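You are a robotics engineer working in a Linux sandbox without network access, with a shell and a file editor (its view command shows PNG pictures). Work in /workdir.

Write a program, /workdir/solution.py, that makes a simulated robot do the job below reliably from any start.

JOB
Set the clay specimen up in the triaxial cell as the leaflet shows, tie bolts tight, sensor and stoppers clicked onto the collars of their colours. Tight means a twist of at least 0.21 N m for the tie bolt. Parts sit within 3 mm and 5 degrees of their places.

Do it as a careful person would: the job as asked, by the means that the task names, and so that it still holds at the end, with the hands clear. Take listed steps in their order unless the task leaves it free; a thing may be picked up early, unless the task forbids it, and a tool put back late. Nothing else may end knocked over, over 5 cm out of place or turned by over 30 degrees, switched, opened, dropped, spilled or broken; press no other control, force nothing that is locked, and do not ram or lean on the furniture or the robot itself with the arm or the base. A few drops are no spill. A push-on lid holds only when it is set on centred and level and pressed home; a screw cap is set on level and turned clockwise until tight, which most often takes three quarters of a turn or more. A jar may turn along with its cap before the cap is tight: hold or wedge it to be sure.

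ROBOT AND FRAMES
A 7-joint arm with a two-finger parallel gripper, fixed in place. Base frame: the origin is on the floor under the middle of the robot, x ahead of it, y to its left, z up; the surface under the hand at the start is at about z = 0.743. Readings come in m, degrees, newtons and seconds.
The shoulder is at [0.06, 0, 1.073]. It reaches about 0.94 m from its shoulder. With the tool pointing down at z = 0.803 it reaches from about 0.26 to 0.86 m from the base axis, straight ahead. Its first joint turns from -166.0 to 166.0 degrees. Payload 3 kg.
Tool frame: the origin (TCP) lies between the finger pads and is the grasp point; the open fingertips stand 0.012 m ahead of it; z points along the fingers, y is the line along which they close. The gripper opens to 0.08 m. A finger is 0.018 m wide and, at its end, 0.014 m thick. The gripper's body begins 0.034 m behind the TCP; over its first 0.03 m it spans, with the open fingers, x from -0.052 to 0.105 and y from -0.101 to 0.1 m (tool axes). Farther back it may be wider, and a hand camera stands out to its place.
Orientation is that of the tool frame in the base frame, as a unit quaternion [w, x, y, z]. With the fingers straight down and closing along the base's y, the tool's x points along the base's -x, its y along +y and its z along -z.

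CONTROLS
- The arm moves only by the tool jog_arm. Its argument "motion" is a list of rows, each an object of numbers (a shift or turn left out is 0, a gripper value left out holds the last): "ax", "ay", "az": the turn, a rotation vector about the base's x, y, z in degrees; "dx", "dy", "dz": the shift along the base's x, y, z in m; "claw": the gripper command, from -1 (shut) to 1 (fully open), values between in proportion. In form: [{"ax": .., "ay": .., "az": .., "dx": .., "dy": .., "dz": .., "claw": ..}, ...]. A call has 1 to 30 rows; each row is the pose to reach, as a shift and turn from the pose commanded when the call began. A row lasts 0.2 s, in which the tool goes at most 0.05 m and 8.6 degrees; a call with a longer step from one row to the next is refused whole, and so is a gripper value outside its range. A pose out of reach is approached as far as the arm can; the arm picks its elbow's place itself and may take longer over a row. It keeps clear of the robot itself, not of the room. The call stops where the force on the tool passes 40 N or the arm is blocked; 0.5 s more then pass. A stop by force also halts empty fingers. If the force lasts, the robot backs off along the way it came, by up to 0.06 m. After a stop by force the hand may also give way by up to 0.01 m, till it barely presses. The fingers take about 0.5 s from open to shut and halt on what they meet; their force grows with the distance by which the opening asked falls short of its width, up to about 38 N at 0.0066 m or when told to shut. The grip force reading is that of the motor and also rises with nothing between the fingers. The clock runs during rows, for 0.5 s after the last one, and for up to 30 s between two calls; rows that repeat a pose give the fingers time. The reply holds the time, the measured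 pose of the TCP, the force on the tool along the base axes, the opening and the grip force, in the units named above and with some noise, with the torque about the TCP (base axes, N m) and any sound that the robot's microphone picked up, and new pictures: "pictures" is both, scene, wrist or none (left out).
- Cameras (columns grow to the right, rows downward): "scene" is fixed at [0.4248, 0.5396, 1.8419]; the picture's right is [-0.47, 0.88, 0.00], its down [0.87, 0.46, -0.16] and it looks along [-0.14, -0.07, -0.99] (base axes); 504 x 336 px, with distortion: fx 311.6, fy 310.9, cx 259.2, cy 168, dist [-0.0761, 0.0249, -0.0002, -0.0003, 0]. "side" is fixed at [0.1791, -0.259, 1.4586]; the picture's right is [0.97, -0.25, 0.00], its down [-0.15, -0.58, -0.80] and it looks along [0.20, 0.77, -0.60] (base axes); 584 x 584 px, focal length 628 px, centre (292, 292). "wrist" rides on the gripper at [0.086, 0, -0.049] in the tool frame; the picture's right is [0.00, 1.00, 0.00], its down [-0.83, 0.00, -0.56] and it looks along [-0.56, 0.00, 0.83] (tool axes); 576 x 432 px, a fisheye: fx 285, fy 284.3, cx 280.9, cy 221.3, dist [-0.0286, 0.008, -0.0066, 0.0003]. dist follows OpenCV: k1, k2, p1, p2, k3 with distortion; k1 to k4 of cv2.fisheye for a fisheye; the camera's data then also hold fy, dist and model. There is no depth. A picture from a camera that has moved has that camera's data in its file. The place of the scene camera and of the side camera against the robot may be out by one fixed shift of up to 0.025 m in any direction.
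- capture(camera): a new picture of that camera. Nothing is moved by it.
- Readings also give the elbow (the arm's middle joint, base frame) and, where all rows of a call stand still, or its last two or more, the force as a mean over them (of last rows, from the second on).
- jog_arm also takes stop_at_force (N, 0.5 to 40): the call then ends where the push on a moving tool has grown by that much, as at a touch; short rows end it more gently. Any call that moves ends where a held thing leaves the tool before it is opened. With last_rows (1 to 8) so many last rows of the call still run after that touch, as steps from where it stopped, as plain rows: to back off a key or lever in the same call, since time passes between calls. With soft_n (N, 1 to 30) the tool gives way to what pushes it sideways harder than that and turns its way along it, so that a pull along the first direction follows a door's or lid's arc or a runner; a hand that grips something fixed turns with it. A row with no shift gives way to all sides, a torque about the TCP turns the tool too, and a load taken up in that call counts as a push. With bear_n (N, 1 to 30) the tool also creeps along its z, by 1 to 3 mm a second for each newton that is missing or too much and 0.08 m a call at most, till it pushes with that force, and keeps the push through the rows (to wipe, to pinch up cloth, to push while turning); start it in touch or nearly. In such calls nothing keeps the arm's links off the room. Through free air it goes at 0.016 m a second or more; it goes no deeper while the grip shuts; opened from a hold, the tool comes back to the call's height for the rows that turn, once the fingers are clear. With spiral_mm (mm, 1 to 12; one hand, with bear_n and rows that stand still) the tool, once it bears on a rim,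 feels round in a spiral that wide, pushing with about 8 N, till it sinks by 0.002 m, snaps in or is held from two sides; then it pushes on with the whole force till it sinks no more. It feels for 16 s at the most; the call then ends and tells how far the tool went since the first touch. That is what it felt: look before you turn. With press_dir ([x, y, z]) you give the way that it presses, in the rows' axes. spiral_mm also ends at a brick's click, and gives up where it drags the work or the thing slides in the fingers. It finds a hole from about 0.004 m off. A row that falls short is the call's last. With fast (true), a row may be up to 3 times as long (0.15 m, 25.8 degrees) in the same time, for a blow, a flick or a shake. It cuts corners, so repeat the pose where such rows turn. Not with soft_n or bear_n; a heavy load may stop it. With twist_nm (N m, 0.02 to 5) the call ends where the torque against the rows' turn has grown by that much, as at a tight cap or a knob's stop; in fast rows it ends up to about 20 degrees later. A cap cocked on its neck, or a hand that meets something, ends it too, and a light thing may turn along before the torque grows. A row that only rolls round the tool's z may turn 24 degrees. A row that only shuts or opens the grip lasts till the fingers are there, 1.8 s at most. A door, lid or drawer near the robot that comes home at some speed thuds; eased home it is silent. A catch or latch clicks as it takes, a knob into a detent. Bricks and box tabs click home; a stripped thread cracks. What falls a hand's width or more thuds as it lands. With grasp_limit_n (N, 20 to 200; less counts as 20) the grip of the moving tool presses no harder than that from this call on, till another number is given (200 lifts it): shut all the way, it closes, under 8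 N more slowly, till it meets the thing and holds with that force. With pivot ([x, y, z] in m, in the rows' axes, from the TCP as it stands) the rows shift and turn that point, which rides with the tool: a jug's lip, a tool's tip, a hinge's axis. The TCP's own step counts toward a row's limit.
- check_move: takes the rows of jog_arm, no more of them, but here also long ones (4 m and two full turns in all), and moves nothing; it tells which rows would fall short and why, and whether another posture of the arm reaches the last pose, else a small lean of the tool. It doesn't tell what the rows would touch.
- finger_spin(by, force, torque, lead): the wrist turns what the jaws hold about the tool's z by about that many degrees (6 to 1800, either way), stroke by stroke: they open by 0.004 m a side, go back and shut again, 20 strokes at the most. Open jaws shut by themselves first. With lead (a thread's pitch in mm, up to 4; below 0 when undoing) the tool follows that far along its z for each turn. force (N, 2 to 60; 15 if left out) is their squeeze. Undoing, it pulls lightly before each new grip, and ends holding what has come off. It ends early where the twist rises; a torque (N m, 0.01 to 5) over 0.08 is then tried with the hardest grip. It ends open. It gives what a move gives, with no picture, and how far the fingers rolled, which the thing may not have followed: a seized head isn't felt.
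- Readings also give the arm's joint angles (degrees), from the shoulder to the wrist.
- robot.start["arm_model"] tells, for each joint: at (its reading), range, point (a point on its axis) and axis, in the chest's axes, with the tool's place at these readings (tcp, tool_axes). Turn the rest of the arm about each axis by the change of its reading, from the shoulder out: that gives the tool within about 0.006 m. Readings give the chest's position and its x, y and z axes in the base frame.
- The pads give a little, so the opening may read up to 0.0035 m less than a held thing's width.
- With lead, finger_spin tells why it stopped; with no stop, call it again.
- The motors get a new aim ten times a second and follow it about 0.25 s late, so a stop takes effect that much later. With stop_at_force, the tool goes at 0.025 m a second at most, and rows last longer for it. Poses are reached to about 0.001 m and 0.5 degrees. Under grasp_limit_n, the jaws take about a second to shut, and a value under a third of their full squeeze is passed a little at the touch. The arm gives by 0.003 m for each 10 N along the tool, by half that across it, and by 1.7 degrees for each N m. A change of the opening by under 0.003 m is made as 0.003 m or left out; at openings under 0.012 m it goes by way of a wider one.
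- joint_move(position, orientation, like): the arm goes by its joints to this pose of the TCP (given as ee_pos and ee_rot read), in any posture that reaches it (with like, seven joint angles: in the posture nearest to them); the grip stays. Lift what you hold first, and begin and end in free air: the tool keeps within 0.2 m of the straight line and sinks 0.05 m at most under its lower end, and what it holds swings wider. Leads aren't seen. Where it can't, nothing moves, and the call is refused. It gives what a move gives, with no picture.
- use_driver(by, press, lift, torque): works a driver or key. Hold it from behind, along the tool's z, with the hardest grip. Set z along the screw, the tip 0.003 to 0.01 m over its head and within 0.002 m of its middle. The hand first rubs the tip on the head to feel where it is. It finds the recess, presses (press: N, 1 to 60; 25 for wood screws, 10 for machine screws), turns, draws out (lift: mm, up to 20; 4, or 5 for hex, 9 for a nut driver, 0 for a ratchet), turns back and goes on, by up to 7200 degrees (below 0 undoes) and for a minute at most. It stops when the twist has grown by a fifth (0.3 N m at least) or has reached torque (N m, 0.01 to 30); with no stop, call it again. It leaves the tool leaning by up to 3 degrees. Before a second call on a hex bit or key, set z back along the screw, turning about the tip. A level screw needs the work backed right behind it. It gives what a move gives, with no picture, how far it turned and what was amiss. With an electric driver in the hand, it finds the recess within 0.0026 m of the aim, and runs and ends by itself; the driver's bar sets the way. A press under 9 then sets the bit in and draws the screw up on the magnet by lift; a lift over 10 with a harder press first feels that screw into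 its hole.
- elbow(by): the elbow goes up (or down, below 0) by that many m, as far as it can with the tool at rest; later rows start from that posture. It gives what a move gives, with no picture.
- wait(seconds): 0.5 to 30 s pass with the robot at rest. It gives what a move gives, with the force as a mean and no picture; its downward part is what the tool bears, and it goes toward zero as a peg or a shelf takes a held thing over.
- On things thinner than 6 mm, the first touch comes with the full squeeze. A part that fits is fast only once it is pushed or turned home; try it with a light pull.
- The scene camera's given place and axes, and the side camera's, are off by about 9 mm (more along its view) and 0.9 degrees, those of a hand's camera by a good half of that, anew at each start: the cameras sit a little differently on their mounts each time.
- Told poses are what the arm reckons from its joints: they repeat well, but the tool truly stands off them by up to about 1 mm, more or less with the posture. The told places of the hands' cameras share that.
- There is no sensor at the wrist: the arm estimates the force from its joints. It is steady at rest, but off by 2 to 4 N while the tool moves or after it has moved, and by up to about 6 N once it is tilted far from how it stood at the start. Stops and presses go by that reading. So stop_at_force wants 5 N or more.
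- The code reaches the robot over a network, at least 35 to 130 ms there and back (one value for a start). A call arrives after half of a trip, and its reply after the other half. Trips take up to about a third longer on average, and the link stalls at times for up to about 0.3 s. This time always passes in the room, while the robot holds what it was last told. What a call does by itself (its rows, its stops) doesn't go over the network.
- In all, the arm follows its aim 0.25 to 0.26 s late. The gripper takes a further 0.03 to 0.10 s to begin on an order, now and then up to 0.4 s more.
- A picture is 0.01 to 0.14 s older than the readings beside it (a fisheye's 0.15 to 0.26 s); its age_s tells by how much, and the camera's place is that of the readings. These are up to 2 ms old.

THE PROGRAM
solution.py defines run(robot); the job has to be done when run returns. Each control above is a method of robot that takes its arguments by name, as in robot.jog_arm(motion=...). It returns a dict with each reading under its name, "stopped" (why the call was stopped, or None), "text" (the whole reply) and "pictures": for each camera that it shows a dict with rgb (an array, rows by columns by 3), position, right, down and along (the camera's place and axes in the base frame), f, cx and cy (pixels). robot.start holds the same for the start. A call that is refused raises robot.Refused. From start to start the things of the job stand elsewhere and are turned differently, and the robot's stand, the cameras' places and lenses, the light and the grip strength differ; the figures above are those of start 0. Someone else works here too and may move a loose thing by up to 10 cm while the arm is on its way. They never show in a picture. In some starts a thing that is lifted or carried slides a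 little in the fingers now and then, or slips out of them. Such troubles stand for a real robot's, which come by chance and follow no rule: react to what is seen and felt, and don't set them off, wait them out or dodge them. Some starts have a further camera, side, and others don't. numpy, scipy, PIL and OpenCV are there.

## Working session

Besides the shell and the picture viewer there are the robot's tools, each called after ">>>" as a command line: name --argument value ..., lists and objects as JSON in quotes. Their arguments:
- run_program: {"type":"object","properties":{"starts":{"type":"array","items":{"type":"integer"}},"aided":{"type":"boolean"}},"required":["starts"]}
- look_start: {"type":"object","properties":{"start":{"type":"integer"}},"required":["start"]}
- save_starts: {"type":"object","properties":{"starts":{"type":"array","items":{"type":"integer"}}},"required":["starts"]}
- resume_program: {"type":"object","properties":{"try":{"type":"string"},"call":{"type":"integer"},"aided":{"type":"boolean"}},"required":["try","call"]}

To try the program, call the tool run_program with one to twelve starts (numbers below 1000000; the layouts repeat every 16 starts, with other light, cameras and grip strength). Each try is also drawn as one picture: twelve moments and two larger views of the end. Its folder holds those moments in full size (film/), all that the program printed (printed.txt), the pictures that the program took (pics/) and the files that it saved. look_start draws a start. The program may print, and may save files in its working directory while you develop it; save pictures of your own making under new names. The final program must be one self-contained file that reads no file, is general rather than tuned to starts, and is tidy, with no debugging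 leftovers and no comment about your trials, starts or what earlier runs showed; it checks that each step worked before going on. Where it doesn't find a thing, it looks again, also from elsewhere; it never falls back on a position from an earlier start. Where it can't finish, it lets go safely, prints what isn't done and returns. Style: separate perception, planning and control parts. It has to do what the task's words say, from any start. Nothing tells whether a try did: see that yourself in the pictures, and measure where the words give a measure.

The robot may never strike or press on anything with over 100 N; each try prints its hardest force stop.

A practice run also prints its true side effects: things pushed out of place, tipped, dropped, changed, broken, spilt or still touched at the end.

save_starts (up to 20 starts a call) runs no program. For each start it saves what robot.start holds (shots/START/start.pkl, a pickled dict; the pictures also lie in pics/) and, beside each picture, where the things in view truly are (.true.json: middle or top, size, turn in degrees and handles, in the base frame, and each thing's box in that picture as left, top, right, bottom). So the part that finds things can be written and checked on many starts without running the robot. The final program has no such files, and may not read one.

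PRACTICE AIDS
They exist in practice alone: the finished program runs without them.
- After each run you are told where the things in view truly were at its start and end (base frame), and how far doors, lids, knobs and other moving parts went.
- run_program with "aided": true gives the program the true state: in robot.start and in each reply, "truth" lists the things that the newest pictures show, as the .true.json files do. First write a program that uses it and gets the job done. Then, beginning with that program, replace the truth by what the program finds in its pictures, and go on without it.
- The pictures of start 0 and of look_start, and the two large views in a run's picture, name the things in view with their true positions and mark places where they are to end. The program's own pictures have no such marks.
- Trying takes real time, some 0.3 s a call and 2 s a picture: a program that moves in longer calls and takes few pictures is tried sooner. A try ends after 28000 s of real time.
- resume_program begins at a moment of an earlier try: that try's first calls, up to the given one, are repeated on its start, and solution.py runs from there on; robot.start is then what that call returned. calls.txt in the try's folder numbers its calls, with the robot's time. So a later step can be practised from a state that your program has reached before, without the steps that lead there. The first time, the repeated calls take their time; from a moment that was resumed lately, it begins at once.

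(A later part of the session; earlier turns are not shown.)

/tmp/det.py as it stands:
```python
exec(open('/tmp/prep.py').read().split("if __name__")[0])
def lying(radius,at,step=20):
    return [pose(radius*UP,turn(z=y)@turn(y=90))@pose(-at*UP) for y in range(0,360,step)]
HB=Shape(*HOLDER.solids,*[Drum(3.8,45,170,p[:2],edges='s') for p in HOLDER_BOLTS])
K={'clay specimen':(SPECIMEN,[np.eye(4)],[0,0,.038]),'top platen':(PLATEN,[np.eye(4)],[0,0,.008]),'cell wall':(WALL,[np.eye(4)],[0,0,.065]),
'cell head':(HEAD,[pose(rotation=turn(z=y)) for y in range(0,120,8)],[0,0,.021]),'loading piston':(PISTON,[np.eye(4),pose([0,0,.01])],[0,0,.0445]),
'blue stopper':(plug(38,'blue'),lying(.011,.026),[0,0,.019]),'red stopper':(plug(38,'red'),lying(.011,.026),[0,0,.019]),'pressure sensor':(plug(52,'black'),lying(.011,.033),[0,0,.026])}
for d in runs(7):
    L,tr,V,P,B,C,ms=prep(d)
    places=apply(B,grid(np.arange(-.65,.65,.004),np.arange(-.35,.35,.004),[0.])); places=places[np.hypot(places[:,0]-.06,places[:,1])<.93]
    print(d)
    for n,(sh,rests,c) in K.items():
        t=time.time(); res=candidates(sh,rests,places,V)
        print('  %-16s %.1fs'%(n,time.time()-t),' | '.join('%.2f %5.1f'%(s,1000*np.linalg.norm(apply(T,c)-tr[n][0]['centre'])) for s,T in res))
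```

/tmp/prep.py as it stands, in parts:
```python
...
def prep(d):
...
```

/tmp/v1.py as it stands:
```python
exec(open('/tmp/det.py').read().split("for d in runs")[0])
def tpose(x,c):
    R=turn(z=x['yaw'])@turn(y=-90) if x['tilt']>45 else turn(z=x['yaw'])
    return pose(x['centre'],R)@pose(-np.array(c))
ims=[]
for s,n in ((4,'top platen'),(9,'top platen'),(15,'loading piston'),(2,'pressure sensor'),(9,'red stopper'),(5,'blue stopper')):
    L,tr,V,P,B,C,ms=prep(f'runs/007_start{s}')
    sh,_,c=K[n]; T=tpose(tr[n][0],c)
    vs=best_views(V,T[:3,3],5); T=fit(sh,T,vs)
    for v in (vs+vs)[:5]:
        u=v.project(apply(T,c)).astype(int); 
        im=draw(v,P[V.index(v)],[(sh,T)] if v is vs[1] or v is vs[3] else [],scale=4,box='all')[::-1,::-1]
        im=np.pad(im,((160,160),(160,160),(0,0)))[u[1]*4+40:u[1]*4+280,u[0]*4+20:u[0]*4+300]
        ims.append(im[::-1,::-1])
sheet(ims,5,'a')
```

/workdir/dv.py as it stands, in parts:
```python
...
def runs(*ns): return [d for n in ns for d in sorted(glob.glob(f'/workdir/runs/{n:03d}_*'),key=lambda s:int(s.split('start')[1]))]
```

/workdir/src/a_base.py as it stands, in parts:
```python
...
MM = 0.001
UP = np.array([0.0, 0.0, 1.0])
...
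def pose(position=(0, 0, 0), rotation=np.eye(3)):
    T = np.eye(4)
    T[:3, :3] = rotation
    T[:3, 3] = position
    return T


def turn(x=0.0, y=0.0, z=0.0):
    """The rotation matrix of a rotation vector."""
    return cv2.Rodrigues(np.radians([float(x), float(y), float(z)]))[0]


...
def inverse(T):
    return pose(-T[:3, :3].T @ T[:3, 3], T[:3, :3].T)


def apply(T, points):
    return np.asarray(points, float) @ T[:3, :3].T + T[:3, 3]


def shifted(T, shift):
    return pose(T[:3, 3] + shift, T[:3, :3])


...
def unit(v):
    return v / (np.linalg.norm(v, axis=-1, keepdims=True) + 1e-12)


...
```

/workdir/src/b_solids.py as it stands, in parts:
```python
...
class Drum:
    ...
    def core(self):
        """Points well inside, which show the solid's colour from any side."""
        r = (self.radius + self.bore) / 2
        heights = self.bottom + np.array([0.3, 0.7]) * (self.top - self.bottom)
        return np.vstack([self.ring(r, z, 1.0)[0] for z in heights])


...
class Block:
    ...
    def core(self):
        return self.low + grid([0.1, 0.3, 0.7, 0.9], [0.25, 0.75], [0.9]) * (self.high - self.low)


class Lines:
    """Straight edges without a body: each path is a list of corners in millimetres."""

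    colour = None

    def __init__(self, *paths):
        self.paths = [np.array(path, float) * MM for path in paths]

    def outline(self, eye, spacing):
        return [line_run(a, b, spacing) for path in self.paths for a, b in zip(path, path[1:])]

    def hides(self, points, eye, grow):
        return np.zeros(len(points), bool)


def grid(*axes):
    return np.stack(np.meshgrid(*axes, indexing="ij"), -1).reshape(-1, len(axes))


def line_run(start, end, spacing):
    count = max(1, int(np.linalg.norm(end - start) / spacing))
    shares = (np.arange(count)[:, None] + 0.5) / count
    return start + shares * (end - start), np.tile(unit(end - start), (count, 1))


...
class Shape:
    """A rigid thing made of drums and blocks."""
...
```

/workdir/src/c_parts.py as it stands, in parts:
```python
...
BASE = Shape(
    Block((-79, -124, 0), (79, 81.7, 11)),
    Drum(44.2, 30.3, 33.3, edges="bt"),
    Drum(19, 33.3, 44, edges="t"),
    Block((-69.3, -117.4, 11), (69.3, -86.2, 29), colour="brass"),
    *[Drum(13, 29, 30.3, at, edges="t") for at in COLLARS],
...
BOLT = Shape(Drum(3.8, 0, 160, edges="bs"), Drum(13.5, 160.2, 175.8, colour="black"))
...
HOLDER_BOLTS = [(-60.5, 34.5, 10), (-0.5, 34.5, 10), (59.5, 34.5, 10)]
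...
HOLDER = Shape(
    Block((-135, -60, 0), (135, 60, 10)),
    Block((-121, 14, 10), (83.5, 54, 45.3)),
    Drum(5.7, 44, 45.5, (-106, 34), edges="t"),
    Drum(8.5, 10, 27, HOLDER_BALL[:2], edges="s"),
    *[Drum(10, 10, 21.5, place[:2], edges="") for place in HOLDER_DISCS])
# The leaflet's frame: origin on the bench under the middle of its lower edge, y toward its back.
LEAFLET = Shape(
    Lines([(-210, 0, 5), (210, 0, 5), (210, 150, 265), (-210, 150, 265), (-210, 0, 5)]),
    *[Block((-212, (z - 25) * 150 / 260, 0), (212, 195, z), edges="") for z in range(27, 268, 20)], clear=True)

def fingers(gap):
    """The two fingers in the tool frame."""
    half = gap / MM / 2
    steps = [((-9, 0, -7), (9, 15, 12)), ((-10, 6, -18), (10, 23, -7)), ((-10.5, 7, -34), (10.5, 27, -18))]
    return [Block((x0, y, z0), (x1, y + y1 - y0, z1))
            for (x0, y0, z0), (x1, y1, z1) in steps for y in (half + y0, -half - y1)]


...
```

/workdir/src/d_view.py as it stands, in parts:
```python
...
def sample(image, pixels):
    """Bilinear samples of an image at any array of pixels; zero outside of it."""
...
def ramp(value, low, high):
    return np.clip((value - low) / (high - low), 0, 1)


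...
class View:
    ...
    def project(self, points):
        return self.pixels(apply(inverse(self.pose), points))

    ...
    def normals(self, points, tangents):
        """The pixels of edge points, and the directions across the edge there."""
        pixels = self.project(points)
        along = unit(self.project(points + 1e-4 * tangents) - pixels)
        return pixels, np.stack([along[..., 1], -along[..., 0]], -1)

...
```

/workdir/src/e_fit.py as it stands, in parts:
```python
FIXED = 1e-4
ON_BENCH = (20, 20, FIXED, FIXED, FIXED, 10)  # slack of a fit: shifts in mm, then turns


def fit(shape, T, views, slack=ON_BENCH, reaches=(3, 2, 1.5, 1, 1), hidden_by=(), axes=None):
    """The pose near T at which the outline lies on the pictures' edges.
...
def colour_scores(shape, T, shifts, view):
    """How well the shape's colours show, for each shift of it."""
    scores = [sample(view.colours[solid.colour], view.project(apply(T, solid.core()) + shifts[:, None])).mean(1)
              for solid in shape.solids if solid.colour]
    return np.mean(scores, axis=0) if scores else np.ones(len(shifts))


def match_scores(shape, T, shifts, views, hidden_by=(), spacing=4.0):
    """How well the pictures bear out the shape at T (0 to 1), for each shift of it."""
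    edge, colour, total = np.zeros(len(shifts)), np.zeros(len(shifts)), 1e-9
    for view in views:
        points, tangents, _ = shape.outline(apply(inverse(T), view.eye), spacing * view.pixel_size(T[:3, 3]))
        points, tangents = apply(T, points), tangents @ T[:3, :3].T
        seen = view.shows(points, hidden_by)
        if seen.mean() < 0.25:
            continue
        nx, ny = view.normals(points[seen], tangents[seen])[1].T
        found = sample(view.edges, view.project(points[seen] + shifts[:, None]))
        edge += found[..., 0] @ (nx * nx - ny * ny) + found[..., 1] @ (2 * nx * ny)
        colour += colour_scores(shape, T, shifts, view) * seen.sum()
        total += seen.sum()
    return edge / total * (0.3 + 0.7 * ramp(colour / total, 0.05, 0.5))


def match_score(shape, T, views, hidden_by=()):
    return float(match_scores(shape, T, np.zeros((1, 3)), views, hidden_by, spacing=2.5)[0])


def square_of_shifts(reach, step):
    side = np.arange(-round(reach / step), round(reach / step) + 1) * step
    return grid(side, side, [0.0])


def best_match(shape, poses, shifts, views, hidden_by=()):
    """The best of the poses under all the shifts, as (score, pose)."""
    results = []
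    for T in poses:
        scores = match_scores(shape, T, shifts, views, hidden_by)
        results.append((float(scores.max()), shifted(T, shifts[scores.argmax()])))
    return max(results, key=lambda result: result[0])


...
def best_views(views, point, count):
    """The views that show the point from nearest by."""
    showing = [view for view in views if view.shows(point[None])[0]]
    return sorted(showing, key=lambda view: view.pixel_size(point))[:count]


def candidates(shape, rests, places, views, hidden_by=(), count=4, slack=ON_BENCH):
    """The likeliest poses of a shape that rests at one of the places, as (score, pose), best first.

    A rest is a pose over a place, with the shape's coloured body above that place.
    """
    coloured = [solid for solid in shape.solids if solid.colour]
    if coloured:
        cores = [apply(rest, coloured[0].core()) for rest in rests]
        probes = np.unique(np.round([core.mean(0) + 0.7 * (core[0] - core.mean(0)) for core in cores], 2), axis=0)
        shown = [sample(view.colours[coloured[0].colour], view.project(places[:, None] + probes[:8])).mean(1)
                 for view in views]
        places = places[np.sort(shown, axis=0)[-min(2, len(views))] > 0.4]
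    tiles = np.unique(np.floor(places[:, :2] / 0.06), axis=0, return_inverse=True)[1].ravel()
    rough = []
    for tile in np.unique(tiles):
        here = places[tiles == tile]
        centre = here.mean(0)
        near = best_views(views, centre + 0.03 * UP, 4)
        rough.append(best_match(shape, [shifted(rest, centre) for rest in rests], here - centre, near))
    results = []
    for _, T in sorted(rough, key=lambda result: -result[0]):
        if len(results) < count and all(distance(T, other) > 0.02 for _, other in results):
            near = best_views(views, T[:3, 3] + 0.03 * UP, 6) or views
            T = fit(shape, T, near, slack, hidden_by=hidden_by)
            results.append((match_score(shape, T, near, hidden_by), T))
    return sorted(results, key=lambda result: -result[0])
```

View /workdir/tmp/a.png

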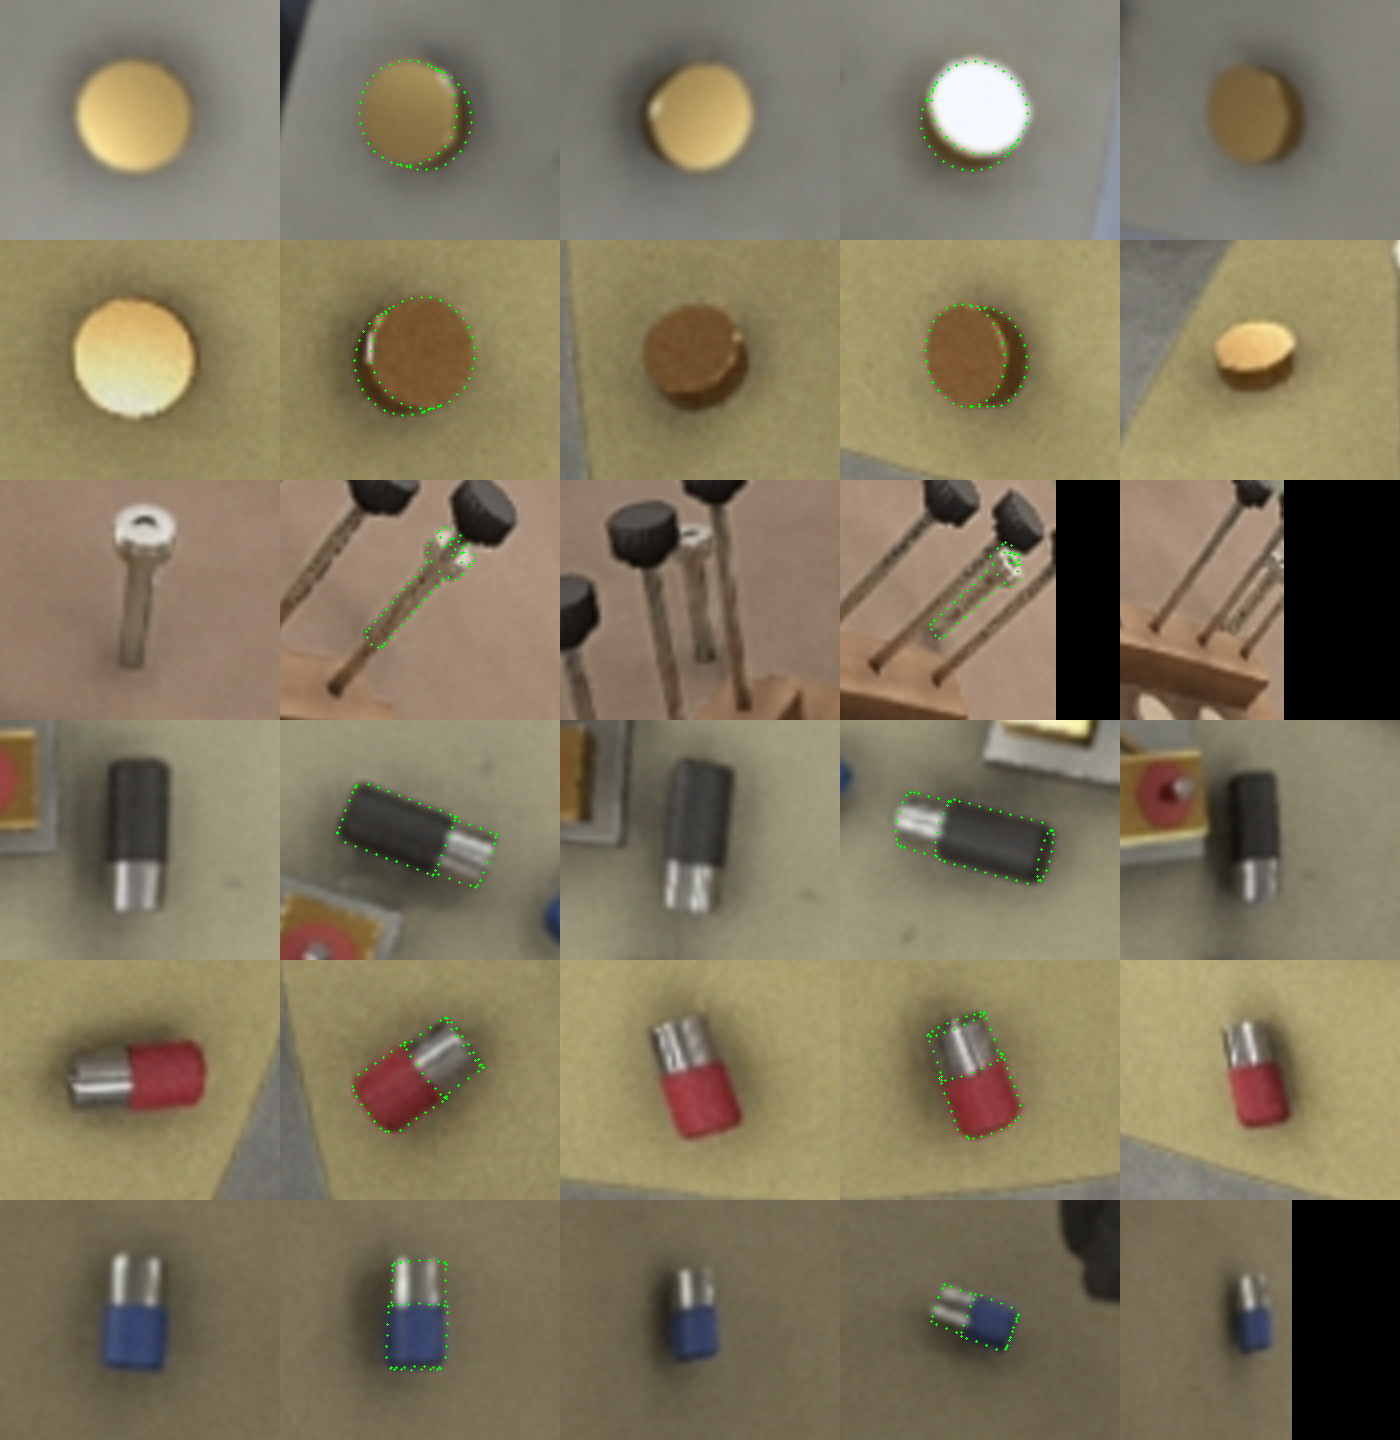

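```bash
cd /workdir && cat > /tmp/v2.py <<'EOF'
exec(open('/tmp/v1.py').read().split("ims=[]")[0])
import pickle
D={}
for d in runs(7):
    L,tr,V,P,B,C,ms=prep(d)
    print(d[-7:],'usual',np.median(V[3].rgb[V[3].valid>0],axis=0).round())
    for n in ('top platen','clay specimen','red stopper','blue stopper','pressure sensor','cell head'):
        sh,_,c=K[n]; T=tpose(tr[n][0],c); vs=best_views(V,T[:3,3],4)
        so=[s for s in sh.solids if s.colour][0]; o=[]
        for v in vs:
            uv=v.project(apply(T,so.core())); col=np.median(sample(v.rgb,uv),0); us=np.median(v.rgb[v.valid>0],axis=0)
            l=np.log(col+4)-0.5*np.log(us/us.mean())
            o.append('%5.2f %5.2f %4.2f >%.2f'%(l[0]-l[1],l[1]-l[2],col.mean()/us.mean(),sample(v.colours[so.colour],uv).mean()))
        print('  %-16s'%n,' | '.join(o))
EOF
python3 /tmp/v2.py
```

```text
_start1 usual [129. 124. 119.]
  top platen        0.22  0.50 0.66 >0.44 |  0.21  0.52 0.76 >0.47 |  0.13  0.33 0.98 >0.00 |  0.10  0.23 0.82 >0.00
  clay specimen     0.27  0.22 0.67 >0.76 |  0.33  0.33 0.46 >0.96 |  0.33  0.29 0.42 >0.95 |  0.35  0.31 0.40 >0.94
  red stopper       0.72 -0.05 0.70 >0.70 |  0.75 -0.07 0.65 >0.81 |  0.68 -0.05 0.63 >0.65 |  0.69 -0.04 0.59 >0.67
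  blue stopper     -0.25 -0.43 0.78 >1.00 | -0.26 -0.46 0.70 >0.96 | -0.30 -0.47 0.71 >1.00 | -0.32 -0.50 0.66 >1.00
  pressure sensor  -0.00 -0.06 0.39 >1.00 | -0.01 -0.06 0.41 >1.00 |  0.00 -0.04 0.44 >1.00 | -0.01 -0.05 0.37 >1.00
  cell head        -0.52 -0.39 0.54 >1.00 | -0.50 -0.39 0.56 >0.97 | -0.49 -0.38 0.59 >0.75 | -0.49 -0.38 0.51 >0.78
_start2 usual [138. 134. 115.]
  top platen        0.22  0.58 0.68 >0.65 |  0.20  0.57 0.92 >0.64 |  0.22  0.57 0.74 >0.62 |  0.22  0.58 0.70 >0.66
  clay specimen     0.32  0.38 0.37 >0.96 |  0.33  0.39 0.30 >0.96 |  0.32  0.39 0.35 >0.92 |  0.33  0.36 0.34 >0.95
  red stopper       0.89 -0.07 0.67 >1.00 |  0.81 -0.04 0.74 >0.78 |  0.89 -0.07 0.64 >1.00 |  0.86 -0.05 0.61 >0.98
  blue stopper     -0.33 -0.50 0.67 >1.00 | -0.32 -0.50 0.70 >1.00 | -0.33 -0.48 0.67 >1.00 | -0.33 -0.51 0.73 >1.00
  pressure sensor   0.02 -0.01 0.40 >1.00 |  0.03 -0.03 0.37 >1.00 |  0.00 -0.02 0.43 >1.00 |  0.01 -0.02 0.48 >1.00
  cell head        -0.50 -0.42 0.43 >1.00 | -0.49 -0.42 0.46 >1.00 | -0.43 -0.39 0.51 >0.82 | -0.38 -0.41 0.49 >0.88
_start4 usual [116. 118. 117.]
  top platen        0.15  0.44 1.11 >0.26 |  0.16  0.46 0.93 >0.31 |  0.16  0.45 1.22 >0.27 | -0.02 -0.03 1.91 >0.00
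  clay specimen     0.32  0.16 0.64 >1.00 |  0.37  0.24 0.46 >0.92 |  0.36  0.27 0.42 >0.92 |  0.36  0.26 0.45 >1.00
  red stopper       0.89 -0.04 0.76 >1.00 |  0.90 -0.03 0.74 >1.00 |  0.89 -0.05 0.75 >1.00 |  0.78 -0.05 0.73 >0.82
  blue stopper     -0.33 -0.62 0.80 >1.00 | -0.30 -0.54 0.79 >0.50 | -0.35 -0.61 0.79 >1.00 | -0.33 -0.54 0.69 >0.91
  pressure sensor  -0.03 -0.11 0.51 >1.00 | -0.03 -0.13 0.46 >1.00 | -0.02 -0.12 0.55 >0.96 | -0.02 -0.11 0.54 >0.83
  cell head        -0.49 -0.52 0.56 >0.88 | -0.48 -0.55 0.61 >0.88 | -0.41 -0.51 0.67 >0.87 | -0.42 -0.52 0.65 >0.81
_start5 usual [108. 100.  80.]
  top platen        0.19  0.65 0.83 >0.83 |  0.17  0.63 1.35 >0.77 |  0.18  0.64 1.10 >0.82 |  0.21  0.65 0.82 >0.89
  clay specimen     0.28  0.26 0.60 >0.87 |  0.29  0.26 0.60 >0.88 |  0.34  0.39 0.38 >0.99 |  0.34  0.38 0.34 >0.96
  red stopper       0.74  0.30 0.73 >0.82 |  0.69  0.26 0.71 >0.53 |  0.63  0.21 0.73 >0.44 |  0.74  0.28 0.65 >0.80
  blue stopper     -0.22 -0.55 0.77 >1.00 | -0.21 -0.50 0.75 >1.00 | -0.19 -0.49 0.75 >1.00 | -0.21 -0.51 0.75 >1.00
  pressure sensor   0.01 -0.01 0.54 >0.98 |  0.02 -0.02 0.50 >1.00 |  0.00 -0.00 0.52 >1.00 |  0.01 -0.02 0.48 >1.00
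  cell head        -0.39 -0.47 0.57 >1.00 | -0.38 -0.47 0.59 >1.00 | -0.32 -0.44 0.72 >0.75 | -0.34 -0.44 0.69 >0.75
_start6 usual [138. 132. 124.]
  top platen        0.22  0.51 0.64 >0.44 |  0.23  0.47 0.61 >0.35 |  0.23  0.46 0.60 >0.37 |  0.23  0.47 0.61 >0.37
  clay specimen     0.31  0.17 0.67 >1.00 |  0.30  0.17 0.67 >1.00 |  0.37  0.25 0.44 >1.00 |  0.40  0.29 0.38 >1.00
  red stopper       0.87 -0.05 0.76 >1.00 |  0.86 -0.04 0.73 >1.00 |  0.85 -0.04 0.74 >1.00 |  0.78 -0.05 0.74 >0.88
  blue stopper     -0.35 -0.58 0.76 >1.00 | -0.33 -0.58 0.76 >1.00 | -0.36 -0.59 0.72 >1.00 | -0.38 -0.58 0.66 >1.00
  pressure sensor  -0.02 -0.06 0.20 >0.00 | -0.01 -0.07 0.51 >1.00 | -0.01 -0.07 0.50 >1.00 | -0.01 -0.08 0.46 >1.00
  cell head        -0.50 -0.49 0.48 >0.62 | -0.49 -0.50 0.52 >1.00 | -0.50 -0.50 0.52 >1.00 | -0.50 -0.49 0.49 >1.00
_start9 usual [138. 129. 102.]
  top platen        0.04  0.25 1.55 >0.00 |  0.30  0.46 0.71 >0.33 |  0.30  0.45 0.76 >0.29 |  0.30  0.41 0.65 >0.16
  clay specimen     0.41  0.37 0.30 >1.00 |  0.13  0.09 0.49 >0.60 |  0.39  0.40 0.41 >1.00 |  0.38  0.34 0.33 >0.99
  red stopper       0.84 -0.17 0.68 >0.99 |  0.86 -0.15 0.78 >0.99 |  0.83 -0.19 0.69 >1.00 |  0.83 -0.18 0.71 >0.99
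  blue stopper     -0.29 -0.50 0.68 >1.00 | -0.28 -0.47 0.74 >1.00 | -0.25 -0.45 0.72 >0.98 | -0.27 -0.51 0.63 >1.00
  pressure sensor   0.05 -0.10 0.41 >1.00 |  0.04 -0.08 0.40 >1.00 |  0.04 -0.06 0.40 >1.00 |  0.04 -0.04 0.38 >1.00
  cell head        -0.46 -0.38 0.56 >0.97 | -0.48 -0.41 0.56 >1.00 | -0.28 -0.31 0.83 >0.68 | -0.28 -0.37 0.78 >0.81
start10 usual [120. 115. 110.]
  top platen       -0.03  0.09 2.13 >0.00 |  0.19  0.51 0.88 >0.46 |  0.19  0.52 0.76 >0.49 |  0.19  0.50 0.71 >0.45
  clay specimen     0.27  0.10 0.66 >0.55 |  0.26  0.10 0.70 >0.63 |  0.26  0.09 0.66 >0.50 |  0.27  0.11 0.65 >0.74
  red stopper       0.79 -0.12 0.80 >0.94 |  0.80 -0.14 0.77 >0.96 |  0.80 -0.13 0.77 >0.95 |  0.75 -0.13 0.82 >0.86
  blue stopper     -0.29 -0.49 0.77 >1.00 | -0.27 -0.47 0.81 >1.00 | -0.29 -0.45 0.71 >0.93 | -0.29 -0.48 0.75 >1.00
  pressure sensor   0.01 -0.07 0.49 >1.00 |  0.01 -0.06 0.56 >0.92 |  0.01 -0.07 0.47 >1.00 |  0.01 -0.10 0.48 >0.99
  cell head        -0.38 -0.43 0.53 >0.97 | -0.38 -0.44 0.47 >0.93 | -0.27 -0.26 0.63 >0.63 | -0.19 -0.40 0.62 >0.71
start12 usual [148. 133. 104.]
  top platen        0.27  0.71 0.72 >0.98 |  0.27  0.70 0.75 >0.96 |  0.29  0.70 0.82 >0.97 |  0.07  0.52 1.70 >0.46
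  clay specimen     0.32  0.29 0.68 >1.00 |  0.34  0.33 0.62 >1.00 |  0.38  0.47 0.44 >1.00 |  0.39  0.46 0.38 >1.00
  red stopper       0.81 -0.02 0.71 >0.98 |  0.84 -0.02 0.76 >0.99 |  0.86 -0.00 0.71 >1.00 |  0.80 -0.01 0.71 >0.79
  blue stopper     -0.30 -0.46 0.74 >1.00 | -0.29 -0.47 0.66 >0.99 | -0.29 -0.47 0.67 >1.00 | -0.30 -0.48 0.61 >1.00
  pressure sensor   0.02  0.01 0.43 >1.00 |  0.03  0.02 0.55 >0.79 |  0.03 -0.01 0.43 >1.00 |  0.00 -0.00 0.56 >0.79
  cell head        -0.55 -0.41 0.52 >1.00 | -0.53 -0.40 0.55 >1.00 | -0.39 -0.38 0.66 >0.88 | -0.38 -0.36 0.71 >0.86
start14 usual [120. 102.  95.]
  top platen       -0.03  0.13 2.01 >0.00 |  0.19  0.58 0.73 >0.66 |  0.00  0.29 1.99 >0.02 |  0.15  0.51 1.41 >0.45
  clay specimen     0.29  0.18 0.58 >0.95 |  0.28  0.17 0.62 >0.90 |  0.29  0.19 0.52 >0.90 |  0.29  0.19 0.56 >0.92
  red stopper       0.81  0.02 0.71 >0.98 |  0.82  0.01 0.68 >1.00 |  0.66  0.00 0.79 >0.54 |  0.74  0.01 0.68 >0.82
  blue stopper     -0.30 -0.54 0.68 >1.00 | -0.26 -0.44 0.76 >0.97 | -0.21 -0.48 0.73 >0.78 | -0.16 -0.39 0.78 >0.62
  pressure sensor   0.00 -0.04 0.44 >1.00 |  0.00 -0.04 0.41 >1.00 |  0.01 -0.05 0.41 >1.00 |  0.01 -0.04 0.39 >1.00
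  cell head        -0.50 -0.44 0.56 >1.00 | -0.55 -0.44 0.48 >0.86 | -0.51 -0.44 0.54 >0.82 | -0.51 -0.43 0.50 >0.75
start15 usual [144. 124. 106.]
  top platen        0.19  0.66 0.74 >0.46 |  0.20  0.68 0.68 >0.95 |  0.20  0.64 0.75 >0.85 |  0.21  0.67 0.73 >0.90
  clay specimen     0.28  0.28 0.74 >0.90 |  0.28  0.28 0.74 >0.90 |  0.28  0.28 0.74 >0.90 |  0.28  0.27 0.69 >0.91
  red stopper       0.87  0.15 0.76 >0.94 |  0.90  0.14 0.71 >1.00 |  0.92  0.13 0.80 >1.00 |  0.80  0.11 0.81 >0.66
  blue stopper     -0.34 -0.51 0.87 >1.00 | -0.35 -0.54 0.81 >1.00 | -0.34 -0.53 0.76 >1.00 | -0.35 -0.54 0.84 >1.00
  pressure sensor  -0.02 -0.02 0.52 >1.00 | -0.02 -0.02 0.58 >0.89 | -0.03 -0.01 0.55 >0.97 | -0.03 -0.01 0.52 >0.99
  cell head        -0.54 -0.38 0.59 >1.00 | -0.49 -0.35 0.51 >1.00 | -0.45 -0.27 0.68 >0.76 | -0.43 -0.30 0.67 >0.86
```

```bash
cd /workdir && python3 - <<'EOF'
p='src/b_solids.py'; s=open(p).read()
s=s.replace('''class Lines:
''','''class Easel(Block):
    """A box whose front leans back, so that its top edge stands at y = back."""

    def __init__(self, low, high, back):
        super().__init__(low, high)
        self.back = back * MM
        self.front = unit(np.array([0, self.low[2] - self.high[2], self.back - self.low[1]]))

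    def outline(self, eye, spacing):
        (x0, y0, z0), (x1, _, z1) = self.low, self.high
        corners = np.array([[x0, y0, z0], [x1, y0, z0], [x1, self.back, z1], [x0, self.back, z1]])
        return [line_run(corners[i - 1], corners[i], spacing) for i in range(4)]

    def hides(self, points, eye, grow):
        before, eye_before = (points - self.low) @ self.front, (eye - self.low) @ self.front
        through = points + (before / (before - eye_before + 1e-12))[:, None] * (eye - points)
        return (before * np.sign(eye_before) < -MM) & (super().gap_to(through) < grow)

    def gap_to(self, points):
        return np.maximum(super().gap_to(points), (points - self.low) @ self.front)


class Lines:
''')
open(p,'w').write(s)
p='src/c_parts.py'; s=open(p).read()
a=s.index("LEAFLET = Shape("); b=s.index("def fingers")
s=s[:a]+"LEAFLET = Shape(Easel((-210, 0, 5), (210, 193, 264), back=149))\n\n\n"+s[b:]
open(p,'w').write(s)
p='src/d_view.py'; s=open(p).read()
a=s.index('        "red":'); b=s.index("    }\n")
s=s[:a]+'''        "red": ramp(r - g, 0.45, 0.65) * ramp(g - b, 0.6, 0.4),
        "clay": ramp(r - g, 0.1, 0.22) * ramp(r - g, 0.65, 0.52) * ramp(g - b, -0.06, 0.04) * ramp(light, 1.05, 0.85),
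        "brass": np.maximum(ramp(g - b, 0.25, 0.42) * ramp(r - g, -0.05, 0.1), ramp(light, 1.4, 1.7)),
        "black": ramp(light, 0.85, 0.65) * ramp(np.abs(r - b + 0.04), 0.35, 0.2),
'''+s[b:]
open(p,'w').write(s)
p='src/e_fit.py'; s=open(p).read()
s=s.replace('''        nx, ny = view.normals(points[seen], tangents[seen])[1].T
        found = sample(view.edges, view.project(points[seen] + shifts[:, None]))
        edge += found[..., 0] @ (nx * nx - ny * ny) + found[..., 1] @ (2 * nx * ny)
        colour += colour_scores(shape, T, shifts, view) * seen.sum()
        total += seen.sum()
''','''        points, tangents = points[seen], tangents[seen]
        nx, ny = view.normals(points, tangents)[1].T
        weights = 1 - (unit(points - view.eye) * tangents).sum(1) ** 2  # foreshortened edges count less
        found = sample(view.edges, view.project(points + shifts[:, None]))
        edge += found[..., 0] @ (weights * (nx * nx - ny * ny)) + found[..., 1] @ (weights * 2 * nx * ny)
        colour += colour_scores(shape, T, shifts, view) * weights.sum()
        total += weights.sum()
''')
a=s.index("    results = []\n    for _, T in sorted(rough")
s=s[:a]+'''    results, tried = [], []
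    for _, T in sorted(rough, key=lambda result: -result[0]):
        place = T[:3, 3] - next(rest for rest in rests if np.allclose(rest[:3, :3], T[:3, :3]))[:3, 3]
        if len(results) < count and all(np.linalg.norm(place - other) > 0.02 for other in tried):
            tried.append(place)
            near = best_views(views, place + 0.03 * UP, 6) or views
            _, T = best_match(shape, [shifted(rest, place) for rest in rests], square_of_shifts(0.006, 0.0015),
                              near, hidden_by)
            T = fit(shape, T, near, slack, hidden_by=hidden_by)
            results.append((match_score(shape, T, near, hidden_by), T))
    return sorted(results, key=lambda result: -result[0])


def find_leaflet(views, base):
    """The leaflet on its stand behind the base, as (score, pose)."""
    poses = [base @ pose((0, 0.15, 0), turn(z=yaw)) for yaw in np.arange(-12, 13, 1.5)]
    _, T = best_match(LEAFLET, poses, square_of_shifts(0.25, 0.005), best_views(views, poses[0][:3, 3], 3))
    T = fit(LEAFLET, T, views, reaches=(5, 3, 2, 1.5, 1))
    return match_score(LEAFLET, T, views), T


def find_holder(places, views, hidden_by):
    """The parts holder, from the bolts that stand in it, as (score, pose)."""
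    results = [(0.0, None)]
    for _, bolt in candidates(BOLT, [pose(10 * MM * UP)], places, views, hidden_by, slack=LEANING):
        foot = bolt[:3, 3]
        poses = [pose(foot, turn(z=yaw)) @ pose(-MM * np.array(place))
                 for yaw in range(0, 360, 2) for place in HOLDER_BOLTS]
        near = best_views(views, foot, 3) or views
        _, T = best_match(HOLDER, poses, square_of_shifts(0.002, 0.002), near, hidden_by)
        T = fit(HOLDER, T, views, hidden_by=hidden_by)
        results.append((match_score(HOLDER, T, near, hidden_by), T))
    return max(results, key=lambda result: result[0])


'''
s=s.replace("here - centre, near))","here - centre, near, hidden_by))")
s=s.replace("ON_BENCH = (20, 20, FIXED, FIXED, FIXED, 10)  # slack of a fit: shifts in mm, then turns\n","ON_BENCH = (20, 20, FIXED, FIXED, FIXED, 10)  # slack of a fit: shifts in mm, then turns\nLEANING = (5, 5, FIXED, 2, 2, FIXED)\n")
open(p,'w').write(s)
EOF
cat > /tmp/det2.py <<'EOF'
exec(open('/tmp/det.py').read().split("for d in runs")[0])
for d in runs(7):
    L,tr,V,P,B,C,ms=prep(d)
    places=apply(B,grid(np.arange(-.65,.65,.004),np.arange(-.35,.35,.004),[0.])); places=places[np.hypot(places[:,0]-.06,places[:,1])<.93]
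    t=time.time(); s,LF=find_leaflet(V,B); print(d[-7:],'leaflet %.2f %.1fs'%(s,time.time()-t),(1000*(apply(inverse(LF),tr['leaflet'][0]['centre']))).round(),end=' ')
    known=[(BASE,B),(LEAFLET,LF)]
    def free(places): return places[np.min([sh.gap_to(apply(inverse(T),places+(0.02 if sh is HOLDER else 0.008)*UP)) for sh,T in known],0)>0.004]
    t=time.time(); s,H=find_holder(free(places),V,known); print('holder %.2f %.1fs'%(s,time.time()-t),(1000*(apply(inverse(H),tr['parts holder'][0]['centre']))).round(1))
    known+=[(HOLDER,H)]+[(BOLT,H@pose(np.array(p)*MM)) for p in HOLDER_BOLTS]
    o=[]
    for n in ('cell head','clay specimen','top platen','blue stopper','red stopper','pressure sensor','loading piston','cell wall'):
        sh,rests,c=K[n]
        t=time.time(); res=candidates(sh,rests,free(places),V,known); known.append((sh,res[0][1]))
        o.append('%s %.2f/%.2f %.1f'%(n[:6],res[0][0],res[1][0] if len(res)>1 else 0,1000*np.linalg.norm(apply(res[0][1],c)-tr[n][0]['centre'])))
    print('   ',' | '.join(o))
EOF
time python3 /tmp/det2.py
```

```text
_start1 leaflet 0.71 4.8s [  0.  97. 133.] holder 0.76 12.3s [ 0.3  0.8 23.3]
    cell h 0.78/0.06 9.1 | clay s 0.87/0.28 1.1 | top pl 0.73/0.69 0.9 | blue s 0.60/0.31 0.6 | red st 0.59/0.00 0.8 | pressu 0.53/0.21 0.7 | loadin 0.63/0.12 0.8 | cell w 0.38/0.18 0.4
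_start2 leaflet 0.75 4.2s [ -1.  95. 133.] holder 0.74 13.0s [-1.4 -1.4 22.9]
    cell h 0.78/0.24 10.9 | clay s 0.86/0.26 1.8 | top pl 0.85/0.22 1.4 | blue s 0.57/0.31 1.9 | red st 0.52/0.00 1.5 | pressu 0.59/0.26 1.4 | loadin 0.64/0.25 0.5 | cell w 0.43/0.14 0.9
_start4 leaflet 0.82 3.9s [ -0.  97. 132.] holder 0.79 11.8s [ 0.3 -0.  22.2]
    cell h 0.76/0.25 9.2 | clay s 0.87/0.36 0.9 | top pl 0.87/0.15 0.8 | blue s 0.57/0.48 1.2 | red st 0.59/0.00 1.0 | pressu 0.60/0.34 1.2 | loadin 0.62/0.27 0.8 | cell w 0.38/0.18 0.8
_start5 leaflet 0.76 3.9s [  1.  96. 132.] holder 0.75 11.4s [ 1.5 -0.7 22.1]
    cell h 0.78/0.33 10.3 | clay s 0.87/0.31 1.7 | top pl 0.86/0.18 1.0 | blue s 0.58/0.34 0.9 | red st 0.55/0.00 1.6 | pressu 0.62/0.28 1.0 | loadin 0.62/0.13 1.2 | cell w 0.27/0.16 1.1
_start6 leaflet 0.85 3.8s [  2.  95. 131.] holder 0.78 11.2s [ 1.3 -1.7 21.2]
    cell h 0.82/0.09 8.2 | clay s 0.85/0.33 2.4 | top pl 0.83/0.16 2.0 | blue s 0.55/0.54 2.2 | red st 0.57/0.00 2.3 | pressu 0.65/0.28 2.1 | loadin 0.64/0.16 2.6 | cell w 0.48/0.24 2.9
_start9 leaflet 0.77 4.2s [ -1.  96. 132.] holder 0.76 11.8s [-1.1 -0.1 22. ]
    cell h 0.73/0.38 9.2 | clay s 0.81/0.22 0.6 | top pl 0.82/0.53 1.0 | blue s 0.58/0.41 0.7 | red st 0.57/0.00 1.2 | pressu 0.67/0.36 0.8 | loadin 0.63/0.17 1.2 | cell w 0.44/0.19 0.7
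start10 leaflet 0.83 3.7s [ -0.  96. 133.] holder 0.80 12.7s [-0.4 -0.7 22.4]
    cell h 0.73/0.73 9.2 | clay s 0.90/0.30 0.7 | top pl 0.85/0.08 0.6 | blue s 0.52/0.38 0.8 | red st 0.53/0.00 0.7 | pressu 0.63/0.21 0.7 | loadin 0.60/0.17 0.6 | cell w 0.49/0.15 0.7
start12 leaflet 0.75 4.0s [  0.  97. 133.] holder 0.73 13.1s [ 0.4 -0.4 22.2]
    cell h 0.76/0.25 9.5 | clay s 0.85/0.30 0.8 | top pl 0.85/0.22 0.4 | blue s 0.56/0.35 0.6 | red st 0.56/0.00 0.4 | pressu 0.58/0.30 1.0 | loadin 0.65/0.24 1.0 | cell w 0.40/0.19 0.8
start14 leaflet 0.87 3.6s [  0.  97. 133.] holder 0.80 11.9s [-0.3  0.2 22.9]
    cell h 0.78/0.25 9.5 | clay s 0.88/0.42 0.4 | top pl 0.89/0.29 0.3 | blue s 0.58/0.13 0.4 | red st 0.51/0.00 0.5 | pressu 0.60/0.21 0.7 | loadin 0.61/0.19 0.7 | cell w 0.48/0.21 0.6
start15 leaflet 0.84 4.4s [  1.  96. 134.] holder 0.74 11.2s [ 1.2 -1.2 23.9]
    cell h 0.79/0.27 9.8 | clay s 0.86/0.32 1.3 | top pl 0.86/0.18 1.2 | blue s 0.57/0.34 1.4 | red st 0.56/0.00 1.2 | pressu 0.61/0.20 1.2 | loadin 0.52/0.21 1.9 | cell w 0.39/0.17 1.5
real	8m43.144s
user	9m18.774s
sys	0m3.771s
```

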